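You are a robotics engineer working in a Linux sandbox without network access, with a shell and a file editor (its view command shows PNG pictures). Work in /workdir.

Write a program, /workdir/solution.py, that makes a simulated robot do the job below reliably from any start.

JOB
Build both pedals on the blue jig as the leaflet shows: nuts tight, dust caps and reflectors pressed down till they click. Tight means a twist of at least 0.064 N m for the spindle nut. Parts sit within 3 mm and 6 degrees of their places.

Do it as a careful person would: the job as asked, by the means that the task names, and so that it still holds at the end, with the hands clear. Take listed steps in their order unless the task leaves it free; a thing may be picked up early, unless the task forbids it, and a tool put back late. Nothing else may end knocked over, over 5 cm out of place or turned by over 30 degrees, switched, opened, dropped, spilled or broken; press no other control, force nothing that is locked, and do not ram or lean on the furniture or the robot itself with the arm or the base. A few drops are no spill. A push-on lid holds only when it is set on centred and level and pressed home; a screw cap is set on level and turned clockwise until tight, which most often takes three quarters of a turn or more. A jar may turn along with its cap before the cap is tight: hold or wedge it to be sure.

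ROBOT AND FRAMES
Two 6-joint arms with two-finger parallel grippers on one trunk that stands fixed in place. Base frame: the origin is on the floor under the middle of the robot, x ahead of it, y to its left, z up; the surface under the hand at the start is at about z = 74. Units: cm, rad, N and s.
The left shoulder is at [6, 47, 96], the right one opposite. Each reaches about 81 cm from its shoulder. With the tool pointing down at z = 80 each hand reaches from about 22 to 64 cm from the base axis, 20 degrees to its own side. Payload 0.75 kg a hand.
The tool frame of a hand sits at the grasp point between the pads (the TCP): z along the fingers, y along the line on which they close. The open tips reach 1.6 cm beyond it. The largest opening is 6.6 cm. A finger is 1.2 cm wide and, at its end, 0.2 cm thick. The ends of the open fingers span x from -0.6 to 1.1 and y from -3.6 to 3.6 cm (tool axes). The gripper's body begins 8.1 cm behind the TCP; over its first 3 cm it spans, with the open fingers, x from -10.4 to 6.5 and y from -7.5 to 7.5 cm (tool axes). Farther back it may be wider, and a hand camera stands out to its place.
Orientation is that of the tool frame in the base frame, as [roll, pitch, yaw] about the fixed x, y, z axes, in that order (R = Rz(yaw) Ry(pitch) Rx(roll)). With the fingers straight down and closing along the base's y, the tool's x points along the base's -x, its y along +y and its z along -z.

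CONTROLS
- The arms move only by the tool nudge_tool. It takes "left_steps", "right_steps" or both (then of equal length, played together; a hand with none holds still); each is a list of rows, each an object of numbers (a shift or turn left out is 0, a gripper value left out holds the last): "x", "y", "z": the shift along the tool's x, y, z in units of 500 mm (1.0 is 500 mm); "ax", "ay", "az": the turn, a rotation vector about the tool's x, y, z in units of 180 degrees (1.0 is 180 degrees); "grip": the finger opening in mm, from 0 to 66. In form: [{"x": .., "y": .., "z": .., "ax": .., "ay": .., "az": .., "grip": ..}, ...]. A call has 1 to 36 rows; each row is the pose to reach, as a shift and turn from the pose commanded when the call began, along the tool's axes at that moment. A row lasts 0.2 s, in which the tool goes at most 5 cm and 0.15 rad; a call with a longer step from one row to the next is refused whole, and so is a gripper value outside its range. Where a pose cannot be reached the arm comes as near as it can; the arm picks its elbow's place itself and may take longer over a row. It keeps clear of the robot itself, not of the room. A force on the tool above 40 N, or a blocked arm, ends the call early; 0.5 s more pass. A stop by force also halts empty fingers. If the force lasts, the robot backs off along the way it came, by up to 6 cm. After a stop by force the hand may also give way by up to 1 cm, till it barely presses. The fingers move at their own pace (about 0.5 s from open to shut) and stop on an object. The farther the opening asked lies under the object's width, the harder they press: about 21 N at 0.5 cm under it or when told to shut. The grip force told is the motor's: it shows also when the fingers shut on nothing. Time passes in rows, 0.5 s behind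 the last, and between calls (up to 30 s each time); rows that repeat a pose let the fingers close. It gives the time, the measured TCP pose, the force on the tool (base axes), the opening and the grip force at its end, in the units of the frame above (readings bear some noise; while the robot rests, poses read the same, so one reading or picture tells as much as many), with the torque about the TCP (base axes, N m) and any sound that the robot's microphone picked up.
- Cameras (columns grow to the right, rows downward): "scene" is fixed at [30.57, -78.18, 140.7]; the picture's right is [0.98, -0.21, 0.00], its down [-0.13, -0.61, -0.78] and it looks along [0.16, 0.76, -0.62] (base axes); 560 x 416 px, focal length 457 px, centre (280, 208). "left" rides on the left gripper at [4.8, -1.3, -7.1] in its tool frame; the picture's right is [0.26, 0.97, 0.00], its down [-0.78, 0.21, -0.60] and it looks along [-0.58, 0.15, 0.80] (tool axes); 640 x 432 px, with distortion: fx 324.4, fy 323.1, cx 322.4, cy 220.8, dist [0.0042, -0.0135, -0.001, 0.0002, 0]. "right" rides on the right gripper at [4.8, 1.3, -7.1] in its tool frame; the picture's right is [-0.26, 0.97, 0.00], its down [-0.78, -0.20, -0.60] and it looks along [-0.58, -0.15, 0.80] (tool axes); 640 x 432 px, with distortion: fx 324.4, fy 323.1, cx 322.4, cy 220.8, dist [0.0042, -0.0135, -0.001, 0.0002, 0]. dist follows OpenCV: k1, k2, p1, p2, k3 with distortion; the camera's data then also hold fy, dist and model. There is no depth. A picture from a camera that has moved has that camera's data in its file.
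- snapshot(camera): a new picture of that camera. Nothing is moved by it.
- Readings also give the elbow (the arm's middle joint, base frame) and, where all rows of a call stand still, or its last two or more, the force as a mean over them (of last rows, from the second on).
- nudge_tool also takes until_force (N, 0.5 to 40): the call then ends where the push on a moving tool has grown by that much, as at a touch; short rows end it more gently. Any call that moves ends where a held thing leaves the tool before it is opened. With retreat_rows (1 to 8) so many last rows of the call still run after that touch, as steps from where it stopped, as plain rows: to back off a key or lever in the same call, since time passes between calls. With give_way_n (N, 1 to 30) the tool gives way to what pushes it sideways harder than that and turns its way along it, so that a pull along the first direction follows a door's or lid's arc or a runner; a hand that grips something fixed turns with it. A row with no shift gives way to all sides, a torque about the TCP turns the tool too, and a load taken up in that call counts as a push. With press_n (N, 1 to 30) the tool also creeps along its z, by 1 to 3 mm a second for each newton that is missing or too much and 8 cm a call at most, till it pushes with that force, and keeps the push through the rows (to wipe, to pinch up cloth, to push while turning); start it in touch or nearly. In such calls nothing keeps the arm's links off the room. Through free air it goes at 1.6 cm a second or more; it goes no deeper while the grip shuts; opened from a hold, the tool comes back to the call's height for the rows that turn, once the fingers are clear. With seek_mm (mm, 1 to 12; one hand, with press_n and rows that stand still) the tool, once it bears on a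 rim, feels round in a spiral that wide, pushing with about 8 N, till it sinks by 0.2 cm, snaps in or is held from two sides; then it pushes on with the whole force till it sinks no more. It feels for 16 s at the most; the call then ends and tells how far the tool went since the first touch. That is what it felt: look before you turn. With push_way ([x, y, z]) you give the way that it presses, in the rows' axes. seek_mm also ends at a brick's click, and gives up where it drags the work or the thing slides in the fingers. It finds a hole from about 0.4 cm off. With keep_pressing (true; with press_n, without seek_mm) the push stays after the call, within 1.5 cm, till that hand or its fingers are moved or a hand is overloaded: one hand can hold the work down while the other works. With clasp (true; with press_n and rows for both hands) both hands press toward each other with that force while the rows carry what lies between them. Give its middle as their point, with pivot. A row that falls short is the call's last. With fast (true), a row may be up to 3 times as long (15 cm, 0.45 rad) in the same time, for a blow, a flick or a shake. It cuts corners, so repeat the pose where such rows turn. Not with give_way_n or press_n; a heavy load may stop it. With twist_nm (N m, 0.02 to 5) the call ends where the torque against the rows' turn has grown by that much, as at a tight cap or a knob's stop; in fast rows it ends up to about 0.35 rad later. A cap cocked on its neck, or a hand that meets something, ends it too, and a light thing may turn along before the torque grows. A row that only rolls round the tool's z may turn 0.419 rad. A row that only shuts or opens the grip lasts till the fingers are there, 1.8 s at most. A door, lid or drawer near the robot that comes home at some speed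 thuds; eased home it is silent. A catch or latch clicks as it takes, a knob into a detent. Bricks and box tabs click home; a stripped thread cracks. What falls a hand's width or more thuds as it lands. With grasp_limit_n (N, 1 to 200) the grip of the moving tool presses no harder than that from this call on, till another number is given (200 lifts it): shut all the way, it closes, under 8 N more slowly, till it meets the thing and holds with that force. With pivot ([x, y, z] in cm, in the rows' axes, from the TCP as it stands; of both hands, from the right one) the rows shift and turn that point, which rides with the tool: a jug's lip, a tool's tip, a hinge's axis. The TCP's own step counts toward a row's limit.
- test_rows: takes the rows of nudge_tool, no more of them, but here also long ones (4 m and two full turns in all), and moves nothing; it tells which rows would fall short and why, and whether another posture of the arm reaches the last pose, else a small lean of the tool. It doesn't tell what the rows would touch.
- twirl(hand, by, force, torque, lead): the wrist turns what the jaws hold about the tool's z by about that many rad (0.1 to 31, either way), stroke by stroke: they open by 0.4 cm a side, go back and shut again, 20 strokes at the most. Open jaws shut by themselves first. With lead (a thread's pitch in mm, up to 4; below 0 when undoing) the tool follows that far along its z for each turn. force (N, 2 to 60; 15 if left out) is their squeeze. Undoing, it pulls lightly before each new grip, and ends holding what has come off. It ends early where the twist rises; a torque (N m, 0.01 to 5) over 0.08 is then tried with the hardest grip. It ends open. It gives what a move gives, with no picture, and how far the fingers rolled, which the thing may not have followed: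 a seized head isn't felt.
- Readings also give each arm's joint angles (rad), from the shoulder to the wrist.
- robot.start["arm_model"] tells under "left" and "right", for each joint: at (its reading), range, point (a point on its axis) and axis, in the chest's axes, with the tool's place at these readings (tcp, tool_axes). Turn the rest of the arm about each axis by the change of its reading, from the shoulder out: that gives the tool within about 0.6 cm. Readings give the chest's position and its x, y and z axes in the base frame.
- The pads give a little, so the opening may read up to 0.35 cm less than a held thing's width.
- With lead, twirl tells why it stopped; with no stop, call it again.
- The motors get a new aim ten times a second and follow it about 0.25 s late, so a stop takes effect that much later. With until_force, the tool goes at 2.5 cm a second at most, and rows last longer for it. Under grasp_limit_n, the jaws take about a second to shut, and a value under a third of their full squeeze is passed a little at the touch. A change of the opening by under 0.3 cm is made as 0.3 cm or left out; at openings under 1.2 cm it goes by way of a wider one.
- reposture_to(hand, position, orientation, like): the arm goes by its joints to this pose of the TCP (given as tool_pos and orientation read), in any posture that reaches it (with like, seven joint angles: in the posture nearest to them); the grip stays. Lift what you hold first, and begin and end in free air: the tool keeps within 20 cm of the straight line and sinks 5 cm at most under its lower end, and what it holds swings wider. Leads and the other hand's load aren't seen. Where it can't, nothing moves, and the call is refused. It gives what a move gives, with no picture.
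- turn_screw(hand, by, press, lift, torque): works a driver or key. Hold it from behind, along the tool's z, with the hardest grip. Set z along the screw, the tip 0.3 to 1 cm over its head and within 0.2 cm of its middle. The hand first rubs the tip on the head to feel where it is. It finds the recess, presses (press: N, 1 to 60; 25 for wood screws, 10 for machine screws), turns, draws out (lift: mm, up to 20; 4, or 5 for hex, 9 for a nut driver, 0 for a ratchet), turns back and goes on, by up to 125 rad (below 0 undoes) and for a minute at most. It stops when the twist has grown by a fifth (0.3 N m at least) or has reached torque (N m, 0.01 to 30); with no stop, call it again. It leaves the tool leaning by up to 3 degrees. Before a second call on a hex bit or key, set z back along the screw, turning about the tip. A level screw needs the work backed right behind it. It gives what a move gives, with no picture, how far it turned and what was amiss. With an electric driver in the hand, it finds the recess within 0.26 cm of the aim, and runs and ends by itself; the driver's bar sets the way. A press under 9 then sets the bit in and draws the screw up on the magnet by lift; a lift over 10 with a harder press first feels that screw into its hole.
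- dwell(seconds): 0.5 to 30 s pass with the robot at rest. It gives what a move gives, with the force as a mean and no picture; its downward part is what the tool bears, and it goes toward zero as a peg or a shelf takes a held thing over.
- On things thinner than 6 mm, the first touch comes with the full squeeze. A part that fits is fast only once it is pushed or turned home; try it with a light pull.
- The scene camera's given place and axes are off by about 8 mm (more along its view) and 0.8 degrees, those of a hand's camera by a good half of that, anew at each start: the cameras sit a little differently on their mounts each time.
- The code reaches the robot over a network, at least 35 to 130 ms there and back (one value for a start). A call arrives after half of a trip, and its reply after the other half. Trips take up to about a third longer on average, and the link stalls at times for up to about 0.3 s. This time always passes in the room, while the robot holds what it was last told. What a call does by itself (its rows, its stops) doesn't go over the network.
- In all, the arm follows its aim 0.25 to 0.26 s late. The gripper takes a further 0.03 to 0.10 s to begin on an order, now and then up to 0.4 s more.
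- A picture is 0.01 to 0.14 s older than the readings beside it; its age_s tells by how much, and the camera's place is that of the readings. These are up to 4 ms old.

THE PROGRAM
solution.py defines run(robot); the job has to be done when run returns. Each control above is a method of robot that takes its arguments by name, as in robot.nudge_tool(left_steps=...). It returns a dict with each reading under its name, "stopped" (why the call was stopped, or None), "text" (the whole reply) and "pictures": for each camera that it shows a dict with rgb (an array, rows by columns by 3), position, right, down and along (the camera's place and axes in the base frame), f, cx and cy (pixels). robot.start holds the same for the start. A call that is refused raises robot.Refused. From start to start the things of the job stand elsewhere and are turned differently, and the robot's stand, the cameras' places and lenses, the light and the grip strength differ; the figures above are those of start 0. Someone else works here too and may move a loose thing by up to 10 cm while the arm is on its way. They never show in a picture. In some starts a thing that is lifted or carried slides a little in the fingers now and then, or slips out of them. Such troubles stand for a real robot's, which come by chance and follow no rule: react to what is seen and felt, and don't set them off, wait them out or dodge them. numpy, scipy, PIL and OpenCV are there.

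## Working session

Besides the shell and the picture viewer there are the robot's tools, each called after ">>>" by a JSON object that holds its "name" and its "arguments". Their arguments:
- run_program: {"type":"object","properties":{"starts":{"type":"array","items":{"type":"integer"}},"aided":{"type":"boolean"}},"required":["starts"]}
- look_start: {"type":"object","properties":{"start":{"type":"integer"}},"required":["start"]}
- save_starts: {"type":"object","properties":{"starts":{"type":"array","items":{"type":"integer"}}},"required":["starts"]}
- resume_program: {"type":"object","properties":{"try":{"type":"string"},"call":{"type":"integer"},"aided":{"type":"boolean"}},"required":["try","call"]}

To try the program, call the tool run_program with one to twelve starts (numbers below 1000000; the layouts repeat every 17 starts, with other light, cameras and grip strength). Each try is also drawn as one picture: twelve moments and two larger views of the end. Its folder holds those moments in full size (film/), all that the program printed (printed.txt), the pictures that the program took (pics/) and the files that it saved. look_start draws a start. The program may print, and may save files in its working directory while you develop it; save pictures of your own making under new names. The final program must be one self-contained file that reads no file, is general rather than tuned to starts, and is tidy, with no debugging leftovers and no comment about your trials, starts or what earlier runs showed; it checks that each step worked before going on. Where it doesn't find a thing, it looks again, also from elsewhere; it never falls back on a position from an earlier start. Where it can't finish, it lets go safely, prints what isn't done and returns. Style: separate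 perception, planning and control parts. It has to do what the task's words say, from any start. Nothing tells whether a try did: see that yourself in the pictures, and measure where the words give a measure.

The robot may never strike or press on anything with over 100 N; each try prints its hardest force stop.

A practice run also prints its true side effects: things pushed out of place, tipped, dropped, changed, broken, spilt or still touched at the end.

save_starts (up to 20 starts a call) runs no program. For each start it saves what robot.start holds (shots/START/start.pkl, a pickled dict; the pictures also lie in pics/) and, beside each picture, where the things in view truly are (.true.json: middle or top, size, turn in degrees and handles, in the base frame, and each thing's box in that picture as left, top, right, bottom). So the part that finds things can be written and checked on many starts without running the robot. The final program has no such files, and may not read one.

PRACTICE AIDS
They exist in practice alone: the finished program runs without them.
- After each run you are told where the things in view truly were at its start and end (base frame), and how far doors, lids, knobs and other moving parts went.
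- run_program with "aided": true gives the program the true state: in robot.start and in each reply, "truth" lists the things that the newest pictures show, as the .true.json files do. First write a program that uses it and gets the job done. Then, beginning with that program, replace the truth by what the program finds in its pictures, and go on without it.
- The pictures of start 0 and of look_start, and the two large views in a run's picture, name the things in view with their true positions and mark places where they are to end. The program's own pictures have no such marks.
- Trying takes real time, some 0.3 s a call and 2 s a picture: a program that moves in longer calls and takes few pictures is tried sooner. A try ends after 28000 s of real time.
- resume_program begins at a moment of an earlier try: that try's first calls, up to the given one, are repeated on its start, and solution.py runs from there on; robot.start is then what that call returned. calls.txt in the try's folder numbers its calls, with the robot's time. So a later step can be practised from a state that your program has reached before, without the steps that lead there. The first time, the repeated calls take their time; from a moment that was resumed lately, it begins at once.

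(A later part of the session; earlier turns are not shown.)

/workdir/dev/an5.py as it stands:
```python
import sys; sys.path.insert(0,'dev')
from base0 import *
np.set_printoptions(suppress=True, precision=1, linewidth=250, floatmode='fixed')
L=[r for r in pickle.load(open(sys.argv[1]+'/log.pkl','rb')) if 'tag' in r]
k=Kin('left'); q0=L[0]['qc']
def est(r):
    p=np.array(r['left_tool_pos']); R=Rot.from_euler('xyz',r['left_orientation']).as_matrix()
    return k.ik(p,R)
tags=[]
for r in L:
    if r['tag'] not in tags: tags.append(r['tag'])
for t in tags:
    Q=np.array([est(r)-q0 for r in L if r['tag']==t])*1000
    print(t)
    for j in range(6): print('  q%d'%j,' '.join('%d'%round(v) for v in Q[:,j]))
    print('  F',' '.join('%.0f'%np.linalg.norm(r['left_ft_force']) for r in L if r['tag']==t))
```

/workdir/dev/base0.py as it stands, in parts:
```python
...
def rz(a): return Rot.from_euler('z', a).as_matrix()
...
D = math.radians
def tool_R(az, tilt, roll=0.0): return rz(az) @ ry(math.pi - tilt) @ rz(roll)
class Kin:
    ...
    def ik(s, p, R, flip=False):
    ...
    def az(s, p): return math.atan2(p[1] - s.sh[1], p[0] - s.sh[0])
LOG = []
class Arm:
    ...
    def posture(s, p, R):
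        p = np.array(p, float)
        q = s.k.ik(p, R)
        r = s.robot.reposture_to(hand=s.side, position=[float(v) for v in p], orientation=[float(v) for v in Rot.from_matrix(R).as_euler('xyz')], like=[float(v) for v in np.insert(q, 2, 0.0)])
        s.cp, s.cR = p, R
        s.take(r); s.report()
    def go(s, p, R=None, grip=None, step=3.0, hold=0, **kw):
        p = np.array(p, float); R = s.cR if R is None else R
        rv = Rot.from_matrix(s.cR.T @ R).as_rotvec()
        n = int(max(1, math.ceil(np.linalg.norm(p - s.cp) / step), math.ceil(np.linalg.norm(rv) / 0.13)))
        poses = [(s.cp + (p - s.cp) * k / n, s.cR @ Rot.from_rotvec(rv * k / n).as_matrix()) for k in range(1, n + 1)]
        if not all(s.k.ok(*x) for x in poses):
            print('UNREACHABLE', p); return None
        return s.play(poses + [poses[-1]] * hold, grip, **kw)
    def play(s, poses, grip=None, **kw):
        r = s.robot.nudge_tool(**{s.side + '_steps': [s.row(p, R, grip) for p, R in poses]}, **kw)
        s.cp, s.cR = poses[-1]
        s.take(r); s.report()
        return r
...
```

>>> {"name": "run_program", "arguments": {"starts": [7], "aided": true}}

```text
start 7: the program ran to its end; ended at 173 s after 193 calls; force stops 0; side effects: none; picture: runs/007_start7/film.png
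truly, at the start (base frame, cm): pedal spindle middle [63.8, 16.9, 81.7], turned -97.0 degrees; dust seal middle [48.7, 18.7, 76.4], turned -97.0 degrees; inner bearing middle [49.4, 24.5, 76.5], turned -97.0 degrees; pedal body middle [50.5, 46.3, 78.4], turned -74.0 degrees; outer bearing middle [50.1, 30.3, 76.5], turned -97.0 degrees; spindle washer middle [50.8, 36.0, 76.4], turned -97.0 degrees; pedal spindle middle [65.9, -14.3, 81.7], turned -91.0 degrees; dust seal middle [50.7, -14.1, 76.4], turned -91.0 degrees; inner bearing middle [50.6, -19.9, 76.5], turned -91.0 degrees; pedal body middle [55.3, -40.2, 78.4], turned 56.0 degrees; outer bearing middle [50.5, -25.7, 76.5], turned -91.0 degrees; spindle washer middle [50.5, -31.5, 76.4], turned -91.0 degrees; spindle nut middle [55.9, 17.9, 76.6], turned -97.0 degrees; dust cap middle [40.9, 16.4, 75.0], turned -35.0 degrees; pedal reflector middle [57.3, 29.6, 78.5], turned -97.0 degrees; pedal reflector middle [58.0, 35.4, 78.5], turned -97.0 degrees
truly, at the end (base frame, cm): pedal spindle middle [63.8, 16.9, 81.7], turned -97.0 degrees; dust seal middle [48.7, 18.7, 76.4], turned -97.0 degrees; inner bearing middle [49.4, 24.5, 76.5], turned -97.0 degrees; pedal body middle [50.5, 46.3, 78.4], turned -74.0 degrees; outer bearing middle [50.1, 30.3, 76.5], turned -97.0 degrees; spindle washer middle [50.8, 36.0, 76.4], turned -97.0 degrees; pedal spindle middle [65.9, -14.3, 81.7], turned -91.0 degrees; dust seal middle [50.7, -14.1, 76.4], turned -91.0 degrees; inner bearing middle [50.6, -19.9, 76.5], turned -91.0 degrees; pedal body middle [55.3, -40.2, 78.4], turned 56.0 degrees; outer bearing middle [50.5, -25.7, 76.5], turned -91.0 degrees; spindle washer middle [50.5, -31.5, 76.4], turned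 -91.0 degrees; spindle nut middle [55.9, 17.9, 76.6], turned -97.0 degrees; dust cap middle [40.9, 16.4, 75.0], turned -35.0 degrees; pedal reflector middle [57.3, 29.6, 78.5], turned -97.0 degrees; pedal reflector middle [58.0, 35.4, 78.5], turned -97.0 degrees
```

```bash
cd /workdir; python3 dev/an5.py $(ls -d runs/*/ | tail -1)
```

```text
dwell
  q0 0 0 0 1 1 1 1 2 2 2
  q1 3 5 6 6 6 7 7 8 9 9
  q2 26 22 21 20 20 20 19 18 16 17
  q3 -2 -2 0 -5 -3 -3 -3 -3 -3 -3
  q4 -6 -3 -4 -3 -4 -4 -3 -3 -2 -3
  q5 3 3 1 5 2 3 3 3 3 3
  F 4 5 4 3 2 2 2 2 2 1
same
  q0 2 2 2 2 2 2 2 2 2 2
  q1 9 9 9 9 10 10 10 10 10 10
  q2 16 16 17 17 16 16 16 17 17 17
  q3 -3 -3 -3 -3 -4 -4 -4 -4 -4 -4
  q4 -3 -3 -3 -3 -3 -3 -3 -3 -3 -3
  q5 3 3 3 3 4 4 4 4 4 4
  F 1 2 1 2 1 2 2 1 1 1
j5
  q0 3 3 3 3 3 3 2 1 1 1 1 1 1 1 1 0 1 1 1 1 1 0 0 0 1 1 0 0 0 0 0 0 1 1 1 0 0 0 0 0
  q1 10 10 10 10 10 10 11 11 11 11 11 11 11 11 11 11 12 11 11 11 11 12 12 12 12 12 12 12 13 13 13 13 13 13 13 14 13 13 13 14
  q2 17 17 17 17 17 16 14 15 14 14 15 14 13 13 12 12 11 12 12 12 12 11 11 11 10 10 10 10 10 9 9 9 8 8 8 7 7 9 10 8
  q3 -4 -4 -4 -4 -5 -5 -1 -1 -1 -1 0 0 -1 -1 -1 2 2 -1 -1 -1 -1 3 2 2 0 0 1 1 2 2 2 2 1 1 0 4 4 2 2 4
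  q4 -4 -4 -4 -4 -3 -3 0 -2 -1 -2 -3 -2 1 1 2 2 2 1 1 1 1 1 1 1 2 2 2 2 2 3 3 3 3 4 2 4 4 -2 -3 1
  q5 4 4 4 4 6 6 6 7 7 7 6 6 10 10 10 10 10 15 15 15 15 14 16 15 21 21 21 21 26 27 26 26 27 27 29 31 31 33 33 33
  F 2 2 2 2 6 5 4 6 5 5 6 4 5 4 5 5 5 1 1 1 1 2 1 1 1 0 4 2 3 4 1 3 3 3 2 0 1 1 0 1
j0
  q0 0 0 0 0 1 1 1 1 1 1 2 2 2 4 5 5 5 6 7 9 9 9 9 10 10 10 10 10 10 10 10 10 10 10 11 13 14 14 16 16
  q1 14 14 14 14 14 14 13 13 13 14 14 14 14 14 14 14 15 14 14 15 15 15 15 15 15 15 15 15 15 15 15 15 15 15 16 16 16 16 16 16
  q2 8 8 9 9 9 9 10 9 9 10 9 9 9 9 8 8 8 9 9 8 8 8 9 9 10 10 8 9 8 7 7 6 6 5 6 5 4 4 3 3
  q3 4 4 4 4 1 2 2 2 2 2 1 1 -1 -1 -3 -3 -1 -2 -3 -5 -5 -5 -2 -3 -3 -3 4 4 4 4 4 8 7 7 8 6 6 6 4 4
  q4 0 0 0 0 0 -1 -1 -1 -1 -1 -1 -1 0 -1 0 0 0 -1 -1 -1 0 0 -5 -6 -6 -7 6 6 7 8 7 7 8 9 8 8 9 9 10 10
  q5 33 33 33 33 40 38 39 39 39 39 41 41 42 45 46 46 47 48 50 53 54 54 45 46 46 46 38 38 38 38 38 35 35 36 34 38 38 38 41 41
  F 2 1 0 1 1 2 3 2 1 1 2 1 3 0 1 1 2 2 1 1 1 1 2 2 1 1 3 3 5 5 4 4 4 3 1 1 4 4 1 1
j4
  q0 18 18 18 18 18 18 19 19 19 19 19 19 19 19 19 19 19 19 19 19 19 19 19 19 19 19 19 19 18 19 19 19 19 19 19 19 19 19 19 19
  q1 16 16 16 16 16 16 15 16 16 16 16 17 17 17 17 17 18 18 17 16 17 17 17 17 17 17 17 17 17 17 17 17 17 16 17 17 17 17 17 16
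  q2 5 4 5 6 6 7 7 6 5 4 4 5 5 5 5 3 3 3 4 7 6 6 6 6 6 7 7 7 7 7 7 7 7 8 7 6 7 6 8 9
  q3 3 2 2 2 4 4 6 6 6 6 5 5 5 7 3 1 1 1 -1 4 4 4 4 4 4 4 4 4 7 7 7 6 6 2 2 2 2 2 2 2
  q4 6 5 5 4 3 3 15 16 16 17 16 13 13 12 17 21 21 21 20 23 25 25 25 25 25 25 24 24 24 29 29 32 32 39 41 41 41 41 38 37
  q5 43 41 42 41 38 38 38 38 38 38 40 40 40 38 38 41 41 41 43 40 40 40 40 40 40 40 40 40 37 41 41 42 42 43 41 41 41 42 42 42
  F 1 2 4 3 2 3 5 4 4 1 2 2 2 1 4 3 1 0 3 1 2 1 2 1 3 3 1 1 4 1 1 1 1 2 2 2 1 3 3 4
j2
  q0 19 19 18 18 18 18 18 18 18 18 18 18 18 18 18 18 18 18 18 18 18 18 18 18 19 18 18 19 19 19 18 19 19 19 19 19 19 20 19 19 19 19 18 18 18 19 19 19 19 19
  q1 18 16 17 17 17 16 17 17 16 17 16 17 17 16 17 16 16 16 17 17 16 17 16 16 17 17 17 17 17 16 17 16 17 16 18 18 16 17 17 17 17 18 17 17 18 17 18 18 18 18
  q2 6 9 8 8 9 13 11 12 13 19 20 21 22 26 31 33 32 33 34 40 42 40 44 45 45 46 53 54 54 56 61 62 63 65 63 65 67 73 74 74 75 78 80 79 81 87 85 86 87 89
  q3 6 9 9 9 9 7 10 10 10 10 7 6 9 10 11 5 6 8 8 8 10 12 4 4 3 5 5 5 7 7 15 16 18 9 12 12 12 11 19 10 11 9 15 15 15 12 12 12 12 16
  q4 49 47 47 47 44 43 49 48 44 40 52 45 46 44 42 42 44 43 42 38 37 39 46 45 46 45 41 40 41 40 39 38 38 44 48 45 44 40 39 44 44 45 44 45 42 43 46 45 44 42
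  q5 41 37 36 35 35 34 35 35 35 35 37 36 38 36 34 37 38 37 36 36 37 36 40 39 42 40 41 41 41 41 28 28 27 32 32 32 32 34 29 32 32 35 31 31 31 35 34 35 35 31
  F 3 1 1 1 3 2 1 3 3 3 1 3 4 4 3 2 1 1 2 3 2 2 2 0 2 3 2 1 2 3 2 1 3 0 1 3 2 3 1 0 1 3 2 2 2 1 1 2 4 2
```

```bash
cd /workdir; cat > dev/x6.py <<'EOF'

def run(robot):
    np.set_printoptions(suppress=True, precision=1, linewidth=200)
    Arm.report = lambda s: None
    L, R = Arm(robot, 'left'), Arm(robot, 'right')
    R.posture([30, -30, 104], tool_R(0.6, 0))
    p0 = np.array([54, 9, 94.0]); R0 = tool_R(L.k.az(p0), D(35))
    L.posture([35, 25, 104], tool_R(-0.6, 0))
    L.go(p0, R0, hold=2)
    q0 = L.k.ik(p0, R0)
    def show(tag): LOG[-1]['tag'] = tag; LOG[-1]['qc'] = q0
    up = np.array([0, 0, 1.0])
    try:
        for k in range(16):
            L.play([(p0 + up * 0.3 * (k % 2), R0)]); show('ab')
        for k in range(16):
            L.play([(p0 + up * 0.3, R0), (p0, R0)]); show('aba')
        for k in range(16):
            L.play([(p0 + up * 0.01 * (k % 2), R0)]); show('tiny')
        for k in range(16):
            L.posture(p0 + up * 0.3 * (k % 2), R0); show('post')
        for k in range(16):
            L.play([(p0 + up * 0.3 * (k % 2), R0)], until_force=30); show('until')
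        for k in range(16):
            L.play([(p0 + up * 0.3 * (k % 2), R0)], fast=True); show('fast')
        for k in range(16):
            L.play([(p0 + up * 0.3 * (k % 2), R0)] * 6); show('hold')
        for k in range(16):
            L.play([(p0 + up * 0.3 * (k % 2), R0)], give_way_n=30); show('give')
        for k in range(12):
            L.play([(p0 + up * 3, R0)] + [(p0 + up * (3 - 0.3 * i), R0) for i in range(11)]); show('slow')
    finally:
        pickle.dump(LOG, open('log.pkl', 'wb'))
EOF
cat dev/base0.py dev/x6.py > solution.py
```

```text
(no output)
```

>>> {"name": "run_program", "arguments": {"starts": [7], "aided": true}}

```text
start 7: the program ran to its end; ended at 162 s after 143 calls; force stops 0; side effects: none; picture: runs/008_start7/film.png
truly, at the start (base frame, cm): pedal spindle middle [63.8, 16.9, 81.7], turned -97.0 degrees; dust seal middle [48.7, 18.7, 76.4], turned -97.0 degrees; inner bearing middle [49.4, 24.5, 76.5], turned -97.0 degrees; pedal body middle [50.5, 46.3, 78.4], turned -74.0 degrees; outer bearing middle [50.1, 30.3, 76.5], turned -97.0 degrees; spindle washer middle [50.8, 36.0, 76.4], turned -97.0 degrees; pedal spindle middle [65.9, -14.3, 81.7], turned -91.0 degrees; dust seal middle [50.7, -14.1, 76.4], turned -91.0 degrees; inner bearing middle [50.6, -19.9, 76.5], turned -91.0 degrees; pedal body middle [55.3, -40.2, 78.4], turned 56.0 degrees; outer bearing middle [50.5, -25.7, 76.5], turned -91.0 degrees; spindle washer middle [50.5, -31.5, 76.4], turned -91.0 degrees; spindle nut middle [55.9, 17.9, 76.6], turned -97.0 degrees; dust cap middle [40.9, 16.4, 75.0], turned -35.0 degrees; pedal reflector middle [57.3, 29.6, 78.5], turned -97.0 degrees; pedal reflector middle [58.0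, 35.4, 78.5], turned -97.0 degrees
truly, at the end (base frame, cm): pedal spindle middle [63.8, 16.9, 81.7], turned -97.0 degrees; dust seal middle [48.7, 18.7, 76.4], turned -97.0 degrees; inner bearing middle [49.4, 24.5, 76.5], turned -97.0 degrees; pedal body middle [50.5, 46.3, 78.4], turned -74.0 degrees; outer bearing middle [50.1, 30.3, 76.5], turned -97.0 degrees; spindle washer middle [50.8, 36.0, 76.4], turned -97.0 degrees; pedal spindle middle [65.9, -14.3, 81.7], turned -91.0 degrees; dust seal middle [50.7, -14.1, 76.4], turned -91.0 degrees; inner bearing middle [50.6, -19.9, 76.5], turned -91.0 degrees; pedal body middle [55.3, -40.2, 78.4], turned 56.0 degrees; outer bearing middle [50.5, -25.7, 76.5], turned -91.0 degrees; spindle washer middle [50.5, -31.5, 76.4], turned -91.0 degrees; spindle nut middle [55.9, 17.9, 76.6], turned -97.0 degrees; dust cap middle [40.9, 16.4, 75.0], turned -35.0 degrees; pedal reflector middle [57.3, 29.6, 78.5], turned -97.0 degrees; pedal reflector middle [58.0, 35.4, 78.5], turned -97.0 degrees
```

```bash
cd /workdir; python3 dev/an5.py $(ls -d runs/*/ | tail -1)
```

```text
ab
  q0 0 0 0 1 0 0 0 0 0 0 1 1 0 0 1 0
  q1 3 3 6 6 6 7 7 7 7 7 7 8 8 8 8 8
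  q2 26 21 17 15 14 12 11 8 7 8 7 6 7 7 7 7
  q3 -2 -2 -1 -2 0 0 0 0 -2 -2 -3 -3 -2 -2 -3 -2
  q4 -4 4 2 3 1 10 10 13 13 11 6 9 4 6 5 8
  q5 2 2 3 3 1 1 1 0 1 1 3 3 1 1 3 1
  F 5 5 3 5 1 6 4 5 5 5 2 2 1 1 1 4
aba
  q0 1 1 1 0 0 0 1 1 1 1 1 1 1 1 1 1
  q1 8 8 9 9 9 9 10 10 11 11 10 11 11 12 12 11
  q2 7 7 7 7 7 8 7 6 5 5 6 5 6 4 4 7
  q3 -3 -3 -3 -2 -2 -2 -2 -2 -2 -2 -2 -2 -2 -2 -2 -3
  q4 3 4 3 5 7 4 6 9 9 9 6 7 7 7 7 6
  q5 3 3 3 1 1 1 2 1 2 2 2 1 1 1 1 3
  F 1 2 2 2 1 1 1 2 4 2 2 4 1 2 2 2
tiny
  q0 0 0 0 0 0 1 0 0 0 0 0 0 0 0 0 1
  q1 11 11 11 12 12 12 12 12 13 13 13 13 13 13 13 14
  q2 7 7 7 7 7 7 6 6 5 5 5 5 5 5 5 4
  q3 -3 -3 -3 -3 -3 -3 -3 -3 -3 -3 -3 -3 -3 -3 -3 -3
  q4 6 6 5 5 5 5 6 6 6 6 6 6 6 6 6 6
  q5 3 3 3 3 3 3 3 3 3 3 2 3 3 3 3 3
  F 2 2 2 1 3 0 3 2 3 3 4 3 2 1 1 3
post
  q0 1 1 1 1 1 1 1 1 1 0 1 0 0 0 0 0
  q1 13 14 14 13 13 14 14 14 14 13 14 13 13 13 13 14
  q2 4 3 4 4 5 4 3 4 5 5 4 5 5 5 7 4
  q3 -3 -2 -3 -2 -2 -2 -2 -3 -2 -2 -3 -2 -1 2 2 -1
  q4 6 11 5 10 5 10 8 10 6 10 8 7 6 9 5 10
  q5 3 2 3 2 2 1 1 3 2 1 3 1 1 -3 -3 1
  F 1 1 1 3 2 2 2 2 2 3 2 1 2 3 1 2
until
  q0 0 -1 -1 0 0 0 0 0 0 0 0 0 0 0 -1 -1
  q1 14 14 14 14 14 14 14 14 14 14 14 14 14 14 14 14
  q2 5 5 5 5 6 5 4 4 5 4 4 4 4 5 4 5
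  q3 2 2 2 -2 -2 -2 -2 -2 -2 -2 -2 -2 -2 -2 2 2
  q4 5 9 5 7 6 9 9 11 9 9 10 12 7 7 7 7
  q5 -3 -3 -3 1 1 1 1 1 1 1 1 1 1 1 -3 -3
  F 1 2 3 2 1 1 2 4 0 1 1 2 2 2 1 2
fast
  q0 0 0 0 0 0 1 0 0 1 1 1 1 1 0 0 0
  q1 14 14 14 14 14 14 14 14 14 15 14 15 14 15 15 15
  q2 5 5 5 5 5 6 6 6 5 5 6 4 5 4 4 4
  q3 -3 -3 -2 -2 -2 -3 2 -1 -3 -3 -3 -3 -2 -2 -2 -2
  q4 5 5 2 5 5 6 5 6 3 7 6 11 6 10 10 10
  q5 3 3 0 0 0 3 -2 1 3 3 3 3 1 1 1 1
  F 0 2 2 1 1 2 1 2 2 1 1 3 2 1 2 1
hold
  q0 0 0 1 1 1 1 0 0 0 0 1 1 1 1 1 1
  q1 15 15 15 14 15 15 15 15 14 14 14 14 14 15 15 15
  q2 3 4 5 5 5 5 4 4 7 7 7 7 7 6 5 6
  q3 -2 -2 -2 -3 -3 -3 -3 -3 -2 -2 -3 -2 -2 -3 -3 -2
  q4 11 10 7 9 8 8 9 9 3 5 4 7 4 9 6 10
  q5 1 1 1 3 3 3 3 3 1 1 3 1 1 3 3 2
  F 2 1 1 1 1 1 2 1 3 2 2 2 2 2 2 2
give
  q0 1 1 1 1 0 1 1 1 1 1 1 1 1 1 1 1
  q1 14 15 15 15 14 15 15 15 15 15 15 15 14 15 15 15
  q2 7 5 5 5 6 5 5 5 4 4 4 4 6 5 5 5
  q3 -2 -3 -3 -4 0 -2 -2 -2 -2 -2 -2 -2 -2 -3 -3 -3
  q4 7 10 10 10 7 10 10 10 11 11 11 11 5 8 8 10
  q5 2 3 3 4 0 2 2 2 2 2 2 2 2 2 2 2
  F 1 2 1 1 0 1 2 1 2 1 1 1 3 1 2 1
slow
  q0 1 1 1 1 1 1 1 1 2 3 2 2
  q1 13 13 11 8 8 8 7 7 6 6 7 5
  q2 3 2 -1 -5 -2 1 -3 -3 -1 -3 -5 2
  q3 -4 -1 -1 -3 -3 -2 -3 -3 -3 -4 -3 -3
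  q4 8 8 7 11 8 7 9 10 9 10 11 7
  q5 4 2 2 4 3 2 4 4 4 6 3 2
  F 4 3 3 3 2 2 2 4 3 1 2 2
```

```bash
cd /workdir; cat > dev/an6.py <<'EOF'
import sys; sys.path.insert(0,'dev')
from base0 import *
L=[r for r in pickle.load(open(sys.argv[1]+'/log.pkl','rb')) if 'tag' in r]
k=Kin('left')
tags=[]
for r in L:
    if r['tag'] not in tags: tags.append(r['tag'])
for t in tags:
    S=[r for r in L if r['tag']==t]
    A=rz(k.az(S[0]['cp']))
    P=np.array([A.T@(r['left_tool_pos']-r['cp']) for r in S])*10
    W=np.array([A.T@Rot.from_matrix(Rot.from_euler('xyz',r['left_orientation']).as_matrix()@r['cR'].T).as_rotvec() for r in S])*1000
    print(t)
    for j,n in enumerate(('rad','lat','z  ')): print('  ',n,' '.join('%5.1f'%v for v in P[:,j]))
    for j,n in enumerate(('wr ','wl ','wz ')): print('  ',n,' '.join('%5.0f'%v for v in W[:,j]))
EOF
python3 dev/an6.py runs/008_start7 | head -42;  python3 dev/an6.py runs/008_start7 | tail -7; python3 dev/an6.py runs/007_start7 | sed -n 22,28p
```

```text
ab
   rad  -6.0  -5.9  -4.7  -4.5  -3.8  -4.6  -4.5  -4.3  -4.2  -4.0  -3.0  -3.1  -2.6  -2.8  -2.7  -3.2
   lat   0.2   0.3  -0.0  -0.1  -0.1  -0.1  -0.1   0.1   0.1   0.2  -0.1  -0.0   0.0   0.0   0.0   0.2
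   z   -12.1 -13.7 -10.7 -13.3  -9.4 -12.8  -9.7 -12.0  -8.8 -11.6  -8.1 -11.3  -8.0 -11.3  -8.2 -11.5
   wr      0     0    -0    -0    -0    -1    -1    -1     1     1     1     1     1     1     1     1
   wl     26    28    25    25    21    28    28    28    28    26    21    23    19    21    20    23
   wz      1     1     2     2     1     1     1     1    -0    -0     1     1    -0    -0     1    -0
aba
   rad  -2.4  -2.5  -2.5  -2.8  -3.1  -2.8  -2.9  -3.2  -3.1  -3.1  -2.8  -2.7  -3.0  -2.5  -2.5  -3.0
   lat  -0.0  -0.1  -0.1  -0.0  -0.0  -0.0  -0.2  -0.1  -0.1  -0.1  -0.2  -0.1  -0.1  -0.1  -0.1   0.1
   z    -8.1  -8.3  -8.5  -8.8  -9.1  -9.1  -9.4  -9.6  -9.6  -9.6  -9.5  -9.5  -9.8  -9.5  -9.6 -10.2
   wr      1     1     1     1     1     1     1     1     1     1     1     1     1     1     1     1
   wl     18    19    19    21    23    21    23    25    25    25    23    23    24    23    23    24
   wz      1     1     1    -0    -0    -0    -0    -0    -0    -0    -0    -0    -0    -0    -0     1
tiny
   rad  -2.9  -2.9  -2.9  -2.9  -2.9  -2.8  -2.8  -2.8  -2.6  -2.6  -2.5  -2.5  -2.5  -2.5  -2.5  -2.4
   lat   0.1   0.1   0.1   0.1   0.1   0.0   0.1   0.1   0.1   0.1   0.2   0.1   0.1   0.1   0.1  -0.0
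   z   -10.3 -10.4 -10.4 -10.6 -10.5 -10.6 -10.5 -10.6 -10.5 -10.6 -10.5 -10.6 -10.5 -10.7 -10.7 -10.8
   wr      1     1     1     1     1     1     1     1     1     1     1     1     1     1     1     1
   wl     24    24    24    24    24    24    24    24    24    24    24    24    24    24    24    24
   wz      1     1     1     1     1     1     1     1     1     1     1     1     1     1     1     1
post
   rad  -2.4  -2.9  -2.2  -3.1  -2.3  -3.0  -2.4  -3.0  -2.4  -3.2  -2.5  -2.8  -2.6  -3.2  -2.7  -3.1
   lat  -0.1  -0.2  -0.1  -0.1  -0.2  -0.1  -0.1  -0.1  -0.1   0.0  -0.1   0.0   0.0   0.0   0.0  -0.0
   z   -10.6 -14.0 -10.5 -14.1 -10.6 -14.1 -10.7 -14.1 -10.8 -14.1 -10.6 -14.0 -10.7 -14.2 -10.9 -14.2
   wr      1     1     1     1     1     1     1     1     1     1     1     1     0    -0    -0     0
   wl     24    28    23    28    23    28    25    28    24    28    25    26    24    28    24    28
   wz      1    -0     1    -0    -0    -0    -0     1    -0    -0     1    -0     0    -1    -1     0
until
   rad  -2.3  -3.0  -2.4  -2.8  -2.8  -3.0  -3.0  -3.3  -3.1  -3.0  -2.9  -3.3  -2.6  -2.8  -2.6  -2.7
   lat  -0.0   0.1   0.1   0.1   0.0   0.1   0.1   0.1   0.1   0.1   0.1   0.1   0.1   0.1   0.1   0.2
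   z   -10.7 -14.5 -11.1 -14.4 -11.4 -14.6 -11.5 -14.7 -11.5 -14.5 -11.4 -14.6 -11.2 -14.3 -11.3 -14.3
   wr     -0    -0    -0     1     1     1     1     1     1     1     1     1     1     1    -0    -0
   wl     23    28    24    26    26    28    28    30    28    28    28    30    26    26    26    26
   wz     -1    -1    -1    -0    -0    -0    -0    -0    -0    -0    -0    -0    -0    -0    -1    -1
fast
   rad  -2.4  -2.4  -2.0  -2.4  -2.4  -2.8  -2.6  -2.8  -2.3  -2.6  -2.8  -3.3  -2.5  -3.1  -3.1  -3.1
   lat   0.1   0.1   0.2   0.3   0.3   0.0  -0.0   0.0  -0.0  -0.0  -0.0  -0.0  -0.1  -0.0  -0.0  -0.0
   z   -11.1 -14.2 -10.8 -14.1 -11.2 -14.5 -11.3 -14.5 -11.1 -14.5 -11.5 -14.9 -11.3 -14.8 -11.8 -14.8
   wr      1     1     1     1     1     1    -0     0     1     1     1     1     1     1     1     1
   wl     24    24    21    24    24    26    25    26    23    26    26    30    25    29    29    29
   wz      1     1    -0    -0    -0     1    -1     0     1     1     1     1    -0    -0    -0    -0
slow
   rad  -2.5  -2.0  -1.1  -0.8  -1.0  -1.6  -1.0  -1.1  -1.3  -1.0  -0.8  -1.7
   lat  -0.4  -0.3  -0.2  -0.3  -0.5  -0.2  -0.4  -0.5  -0.6  -1.2  -1.1  -0.9
   z   -10.4  -9.7  -7.1  -3.9  -4.8  -5.9  -4.0  -4.1  -4.4  -3.5  -3.5  -4.8
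   wr      1    -1    -0     0     1     1     0     0     0     0     1     1
   wl     25    23    17    14    14    16    13    14    14    13    13    14
   wz      1     1     1     1    -0    -0     1     1     1     1    -1    -1
j0
   rad  -2.5  -2.5  -2.6  -2.6  -2.6  -2.6  -2.6  -2.6  -2.6  -2.6  -2.5  -2.5  -2.6  -2.5  -2.4  -2.4  -2.3  -2.4  -2.4  -2.2  -2.2  -2.2  -1.7  -1.7  -1.8  -1.8  -3.4  -3.5  -3.6  -3.4  -3.3  -3.2  -3.2  -3.1  -3.0  -3.0  -2.9  -2.8  -2.8  -2.8
   lat  -0.3   0.0   0.3   0.6   0.9   1.2   1.5   1.7   2.0   2.3   2.0   2.3   2.6   1.9   1.9   2.3   2.5   2.2   1.8   1.3   1.3   1.7   1.8   1.9   2.1   2.4   1.7   1.9   2.2   2.5   2.8   3.0   3.1   3.3   2.9   2.1   2.2   2.4   1.7   2.0
   z   -11.7 -11.8 -11.9 -11.9 -11.9 -12.0 -12.0 -11.9 -11.9 -12.0 -12.1 -12.2 -12.2 -12.1 -12.1 -12.1 -12.1 -12.3 -12.3 -12.2 -12.2 -12.2 -12.0 -12.1 -12.2 -12.3 -13.2 -13.2 -13.1 -13.0 -12.9 -12.7 -12.5 -12.4 -12.8 -12.6 -12.5 -12.4 -12.3 -12.3
   wr      0     0     0     0    -1    -1    -2    -2    -2    -2    -2    -2    -1    -2    -1    -1    -2    -2    -2    -2    -2    -2    -0    -0    -0    -0    -2    -2    -2    -2    -2    -4    -4    -4    -4    -4    -4    -4    -4    -4
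   wl     22    22    22    22    22    22    22    22    22    22    22    22    23    22    22    22    22    22    22    22    22    22    18    18    18    18    29    29    30    30    29    29    29    29    29    29    29    29    29    29
   wz     -4    -4    -3    -3     2     1     2     3     3     4     4     5     6     7     7     7     9     9    10    10    11    11     6     6     7     7     3     3     4     4     5     4     5     5     4     4     5     5     6     6
```

```bash
cd /workdir
cat > dev/an7.py <<'EOF'
import json,numpy as np
np.set_printoptions(suppress=True,precision=3)
A=[];B=[]
for i in range(17):
    T=json.load(open(f'shots/{i}/pics/000_scene.true.json'))['things']
    for idx,out in (([1,2,4,5,12,14,15,0],A),([7,8,10,11,6],B)):
        P=np.array([T[k]['centre'][:2] for k in idx]); a=np.radians(T[idx[0]]['yaw']+90)
        R=np.array([[np.cos(a),-np.sin(a)],[np.sin(a),np.cos(a)]])
        out.append((P-P[:4].mean(0))@R)
        print(i,P[0],T[idx[0]]['yaw']+90,end=' | ')
    print()
print(np.mean(A,0).T,np.std(A,0).max(),np.mean(B,0).T,np.std(B,0).max())
EOF
python3 dev/an7.py
cat > dev/zoom.py <<'EOF'
import sys
from PIL import Image, ImageDraw
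# zoom.py out scale cols file:x0,y0,w,h ...   (raw picture coordinates, with ticks)
out, sc, cols = sys.argv[1], int(sys.argv[2]), int(sys.argv[3]); ims=[]
for a in sys.argv[4:]:
    f,b=a.split(':'); x,y,w,h=map(int,b.split(','))
    im=Image.open(f).convert('RGB').crop((x,y,x+w,y+h)).resize((w*sc,h*sc),Image.BICUBIC)
    im=im.point(lambda v:int(255*(v/255)**0.7))
    d=ImageDraw.Draw(im); st=10 if sc>=4 else 20
    for u in range((x//st+1)*st,x+w,st): d.line([((u-x+.5)*sc,0),((u-x+.5)*sc,5)],fill='yellow'); d.text(((u-x)*sc-6,6),str(u),fill='yellow')
    for v in range((y//st+1)*st,y+h,st): d.line([(0,(v-y+.5)*sc),(5,(v-y+.5)*sc)],fill='yellow'); d.text((6,(v-y)*sc-3),str(v),fill='yellow')
    ims.append(im)
w,h=max(i.width for i in ims),max(i.height for i in ims)
W=Image.new('RGB',(w*cols,h*((len(ims)+cols-1)//cols)))
for j,im in enumerate(ims): W.paste(im,((j%cols)*w,(j//cols)*h))
W.save(out)
EOF
P=runs/004_start7/pics; python3 dev/zoom.py tmp/a.png 5 3 $P/053_left.png:240,70,130,130 $P/053_left.png:270,200,130,130 $P/047_left.png:200,120,130,130 $P/017_left.png:300,80,130,130 $P/028_left.png:230,0,130,130 $P/031_left.png:230,130,130,130
```

```text
0 [35.7 19.4] -6.0 | 0 [ 48.8 -16.8] 2.0 | 
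1 [53.5 19.2] 16.0 | 1 [ 48.3 -26.7] -3.0 | 
2 [45.5 17.9] 7.0 | 2 [ 47.1 -20.5] 6.0 | 
3 [53.1 17.3] 20.0 | 3 [ 43.6 -21.1] 3.0 | 
4 [43.  26.5] -15.0 | 4 [ 49.  -16.4] -11.0 | 
5 [50.1 21.1] -1.0 | 5 [ 35.  -14.2] -6.0 | 
6 [35.2 21.7] -7.0 | 6 [ 37.7 -21.9] 18.0 | 
7 [48.7 18.7] -7.0 | 7 [ 50.7 -14.1] -1.0 | 
8 [35.2 10.5] 1.0 | 8 [ 40.3 -24.9] -6.0 | 
9 [47.7 16.8] 11.0 | 9 [ 46.2 -25.5] -5.0 | 
10 [39.3 16.9] 2.0 | 10 [ 47.9 -29. ] 12.0 | 
11 [52.5 22.2] 4.0 | 11 [ 45.3 -13.3] -5.0 | 
12 [51.3 23.1] -4.0 | 12 [ 44.8 -23.1] -13.0 | 
13 [50.5 22.2] -1.0 | 13 [ 49.7 -19.8] 2.0 | 
14 [48.8 12.8] -10.0 | 14 [ 37.7 -20.8] -1.0 | 
15 [54.4 20.5] 25.0 | 15 [ 42.6 -21.9] -1.0 | 
16 [36.8 23.5] -17.0 | 16 [ 47.  -16.1] 5.0 | 
[[-0.249 -0.261 -0.266  0.775  5.623  6.931  5.153 14.944]
 [-6.095 -0.286  5.516  0.865 -8.445  7.073 -1.889 -6.077]] 19.69486608662822 [[-0.504 -0.057 -0.514  1.075 12.005]
 [ 4.552  0.74  -7.053  1.761  5.578]] 18.974649491052634
```

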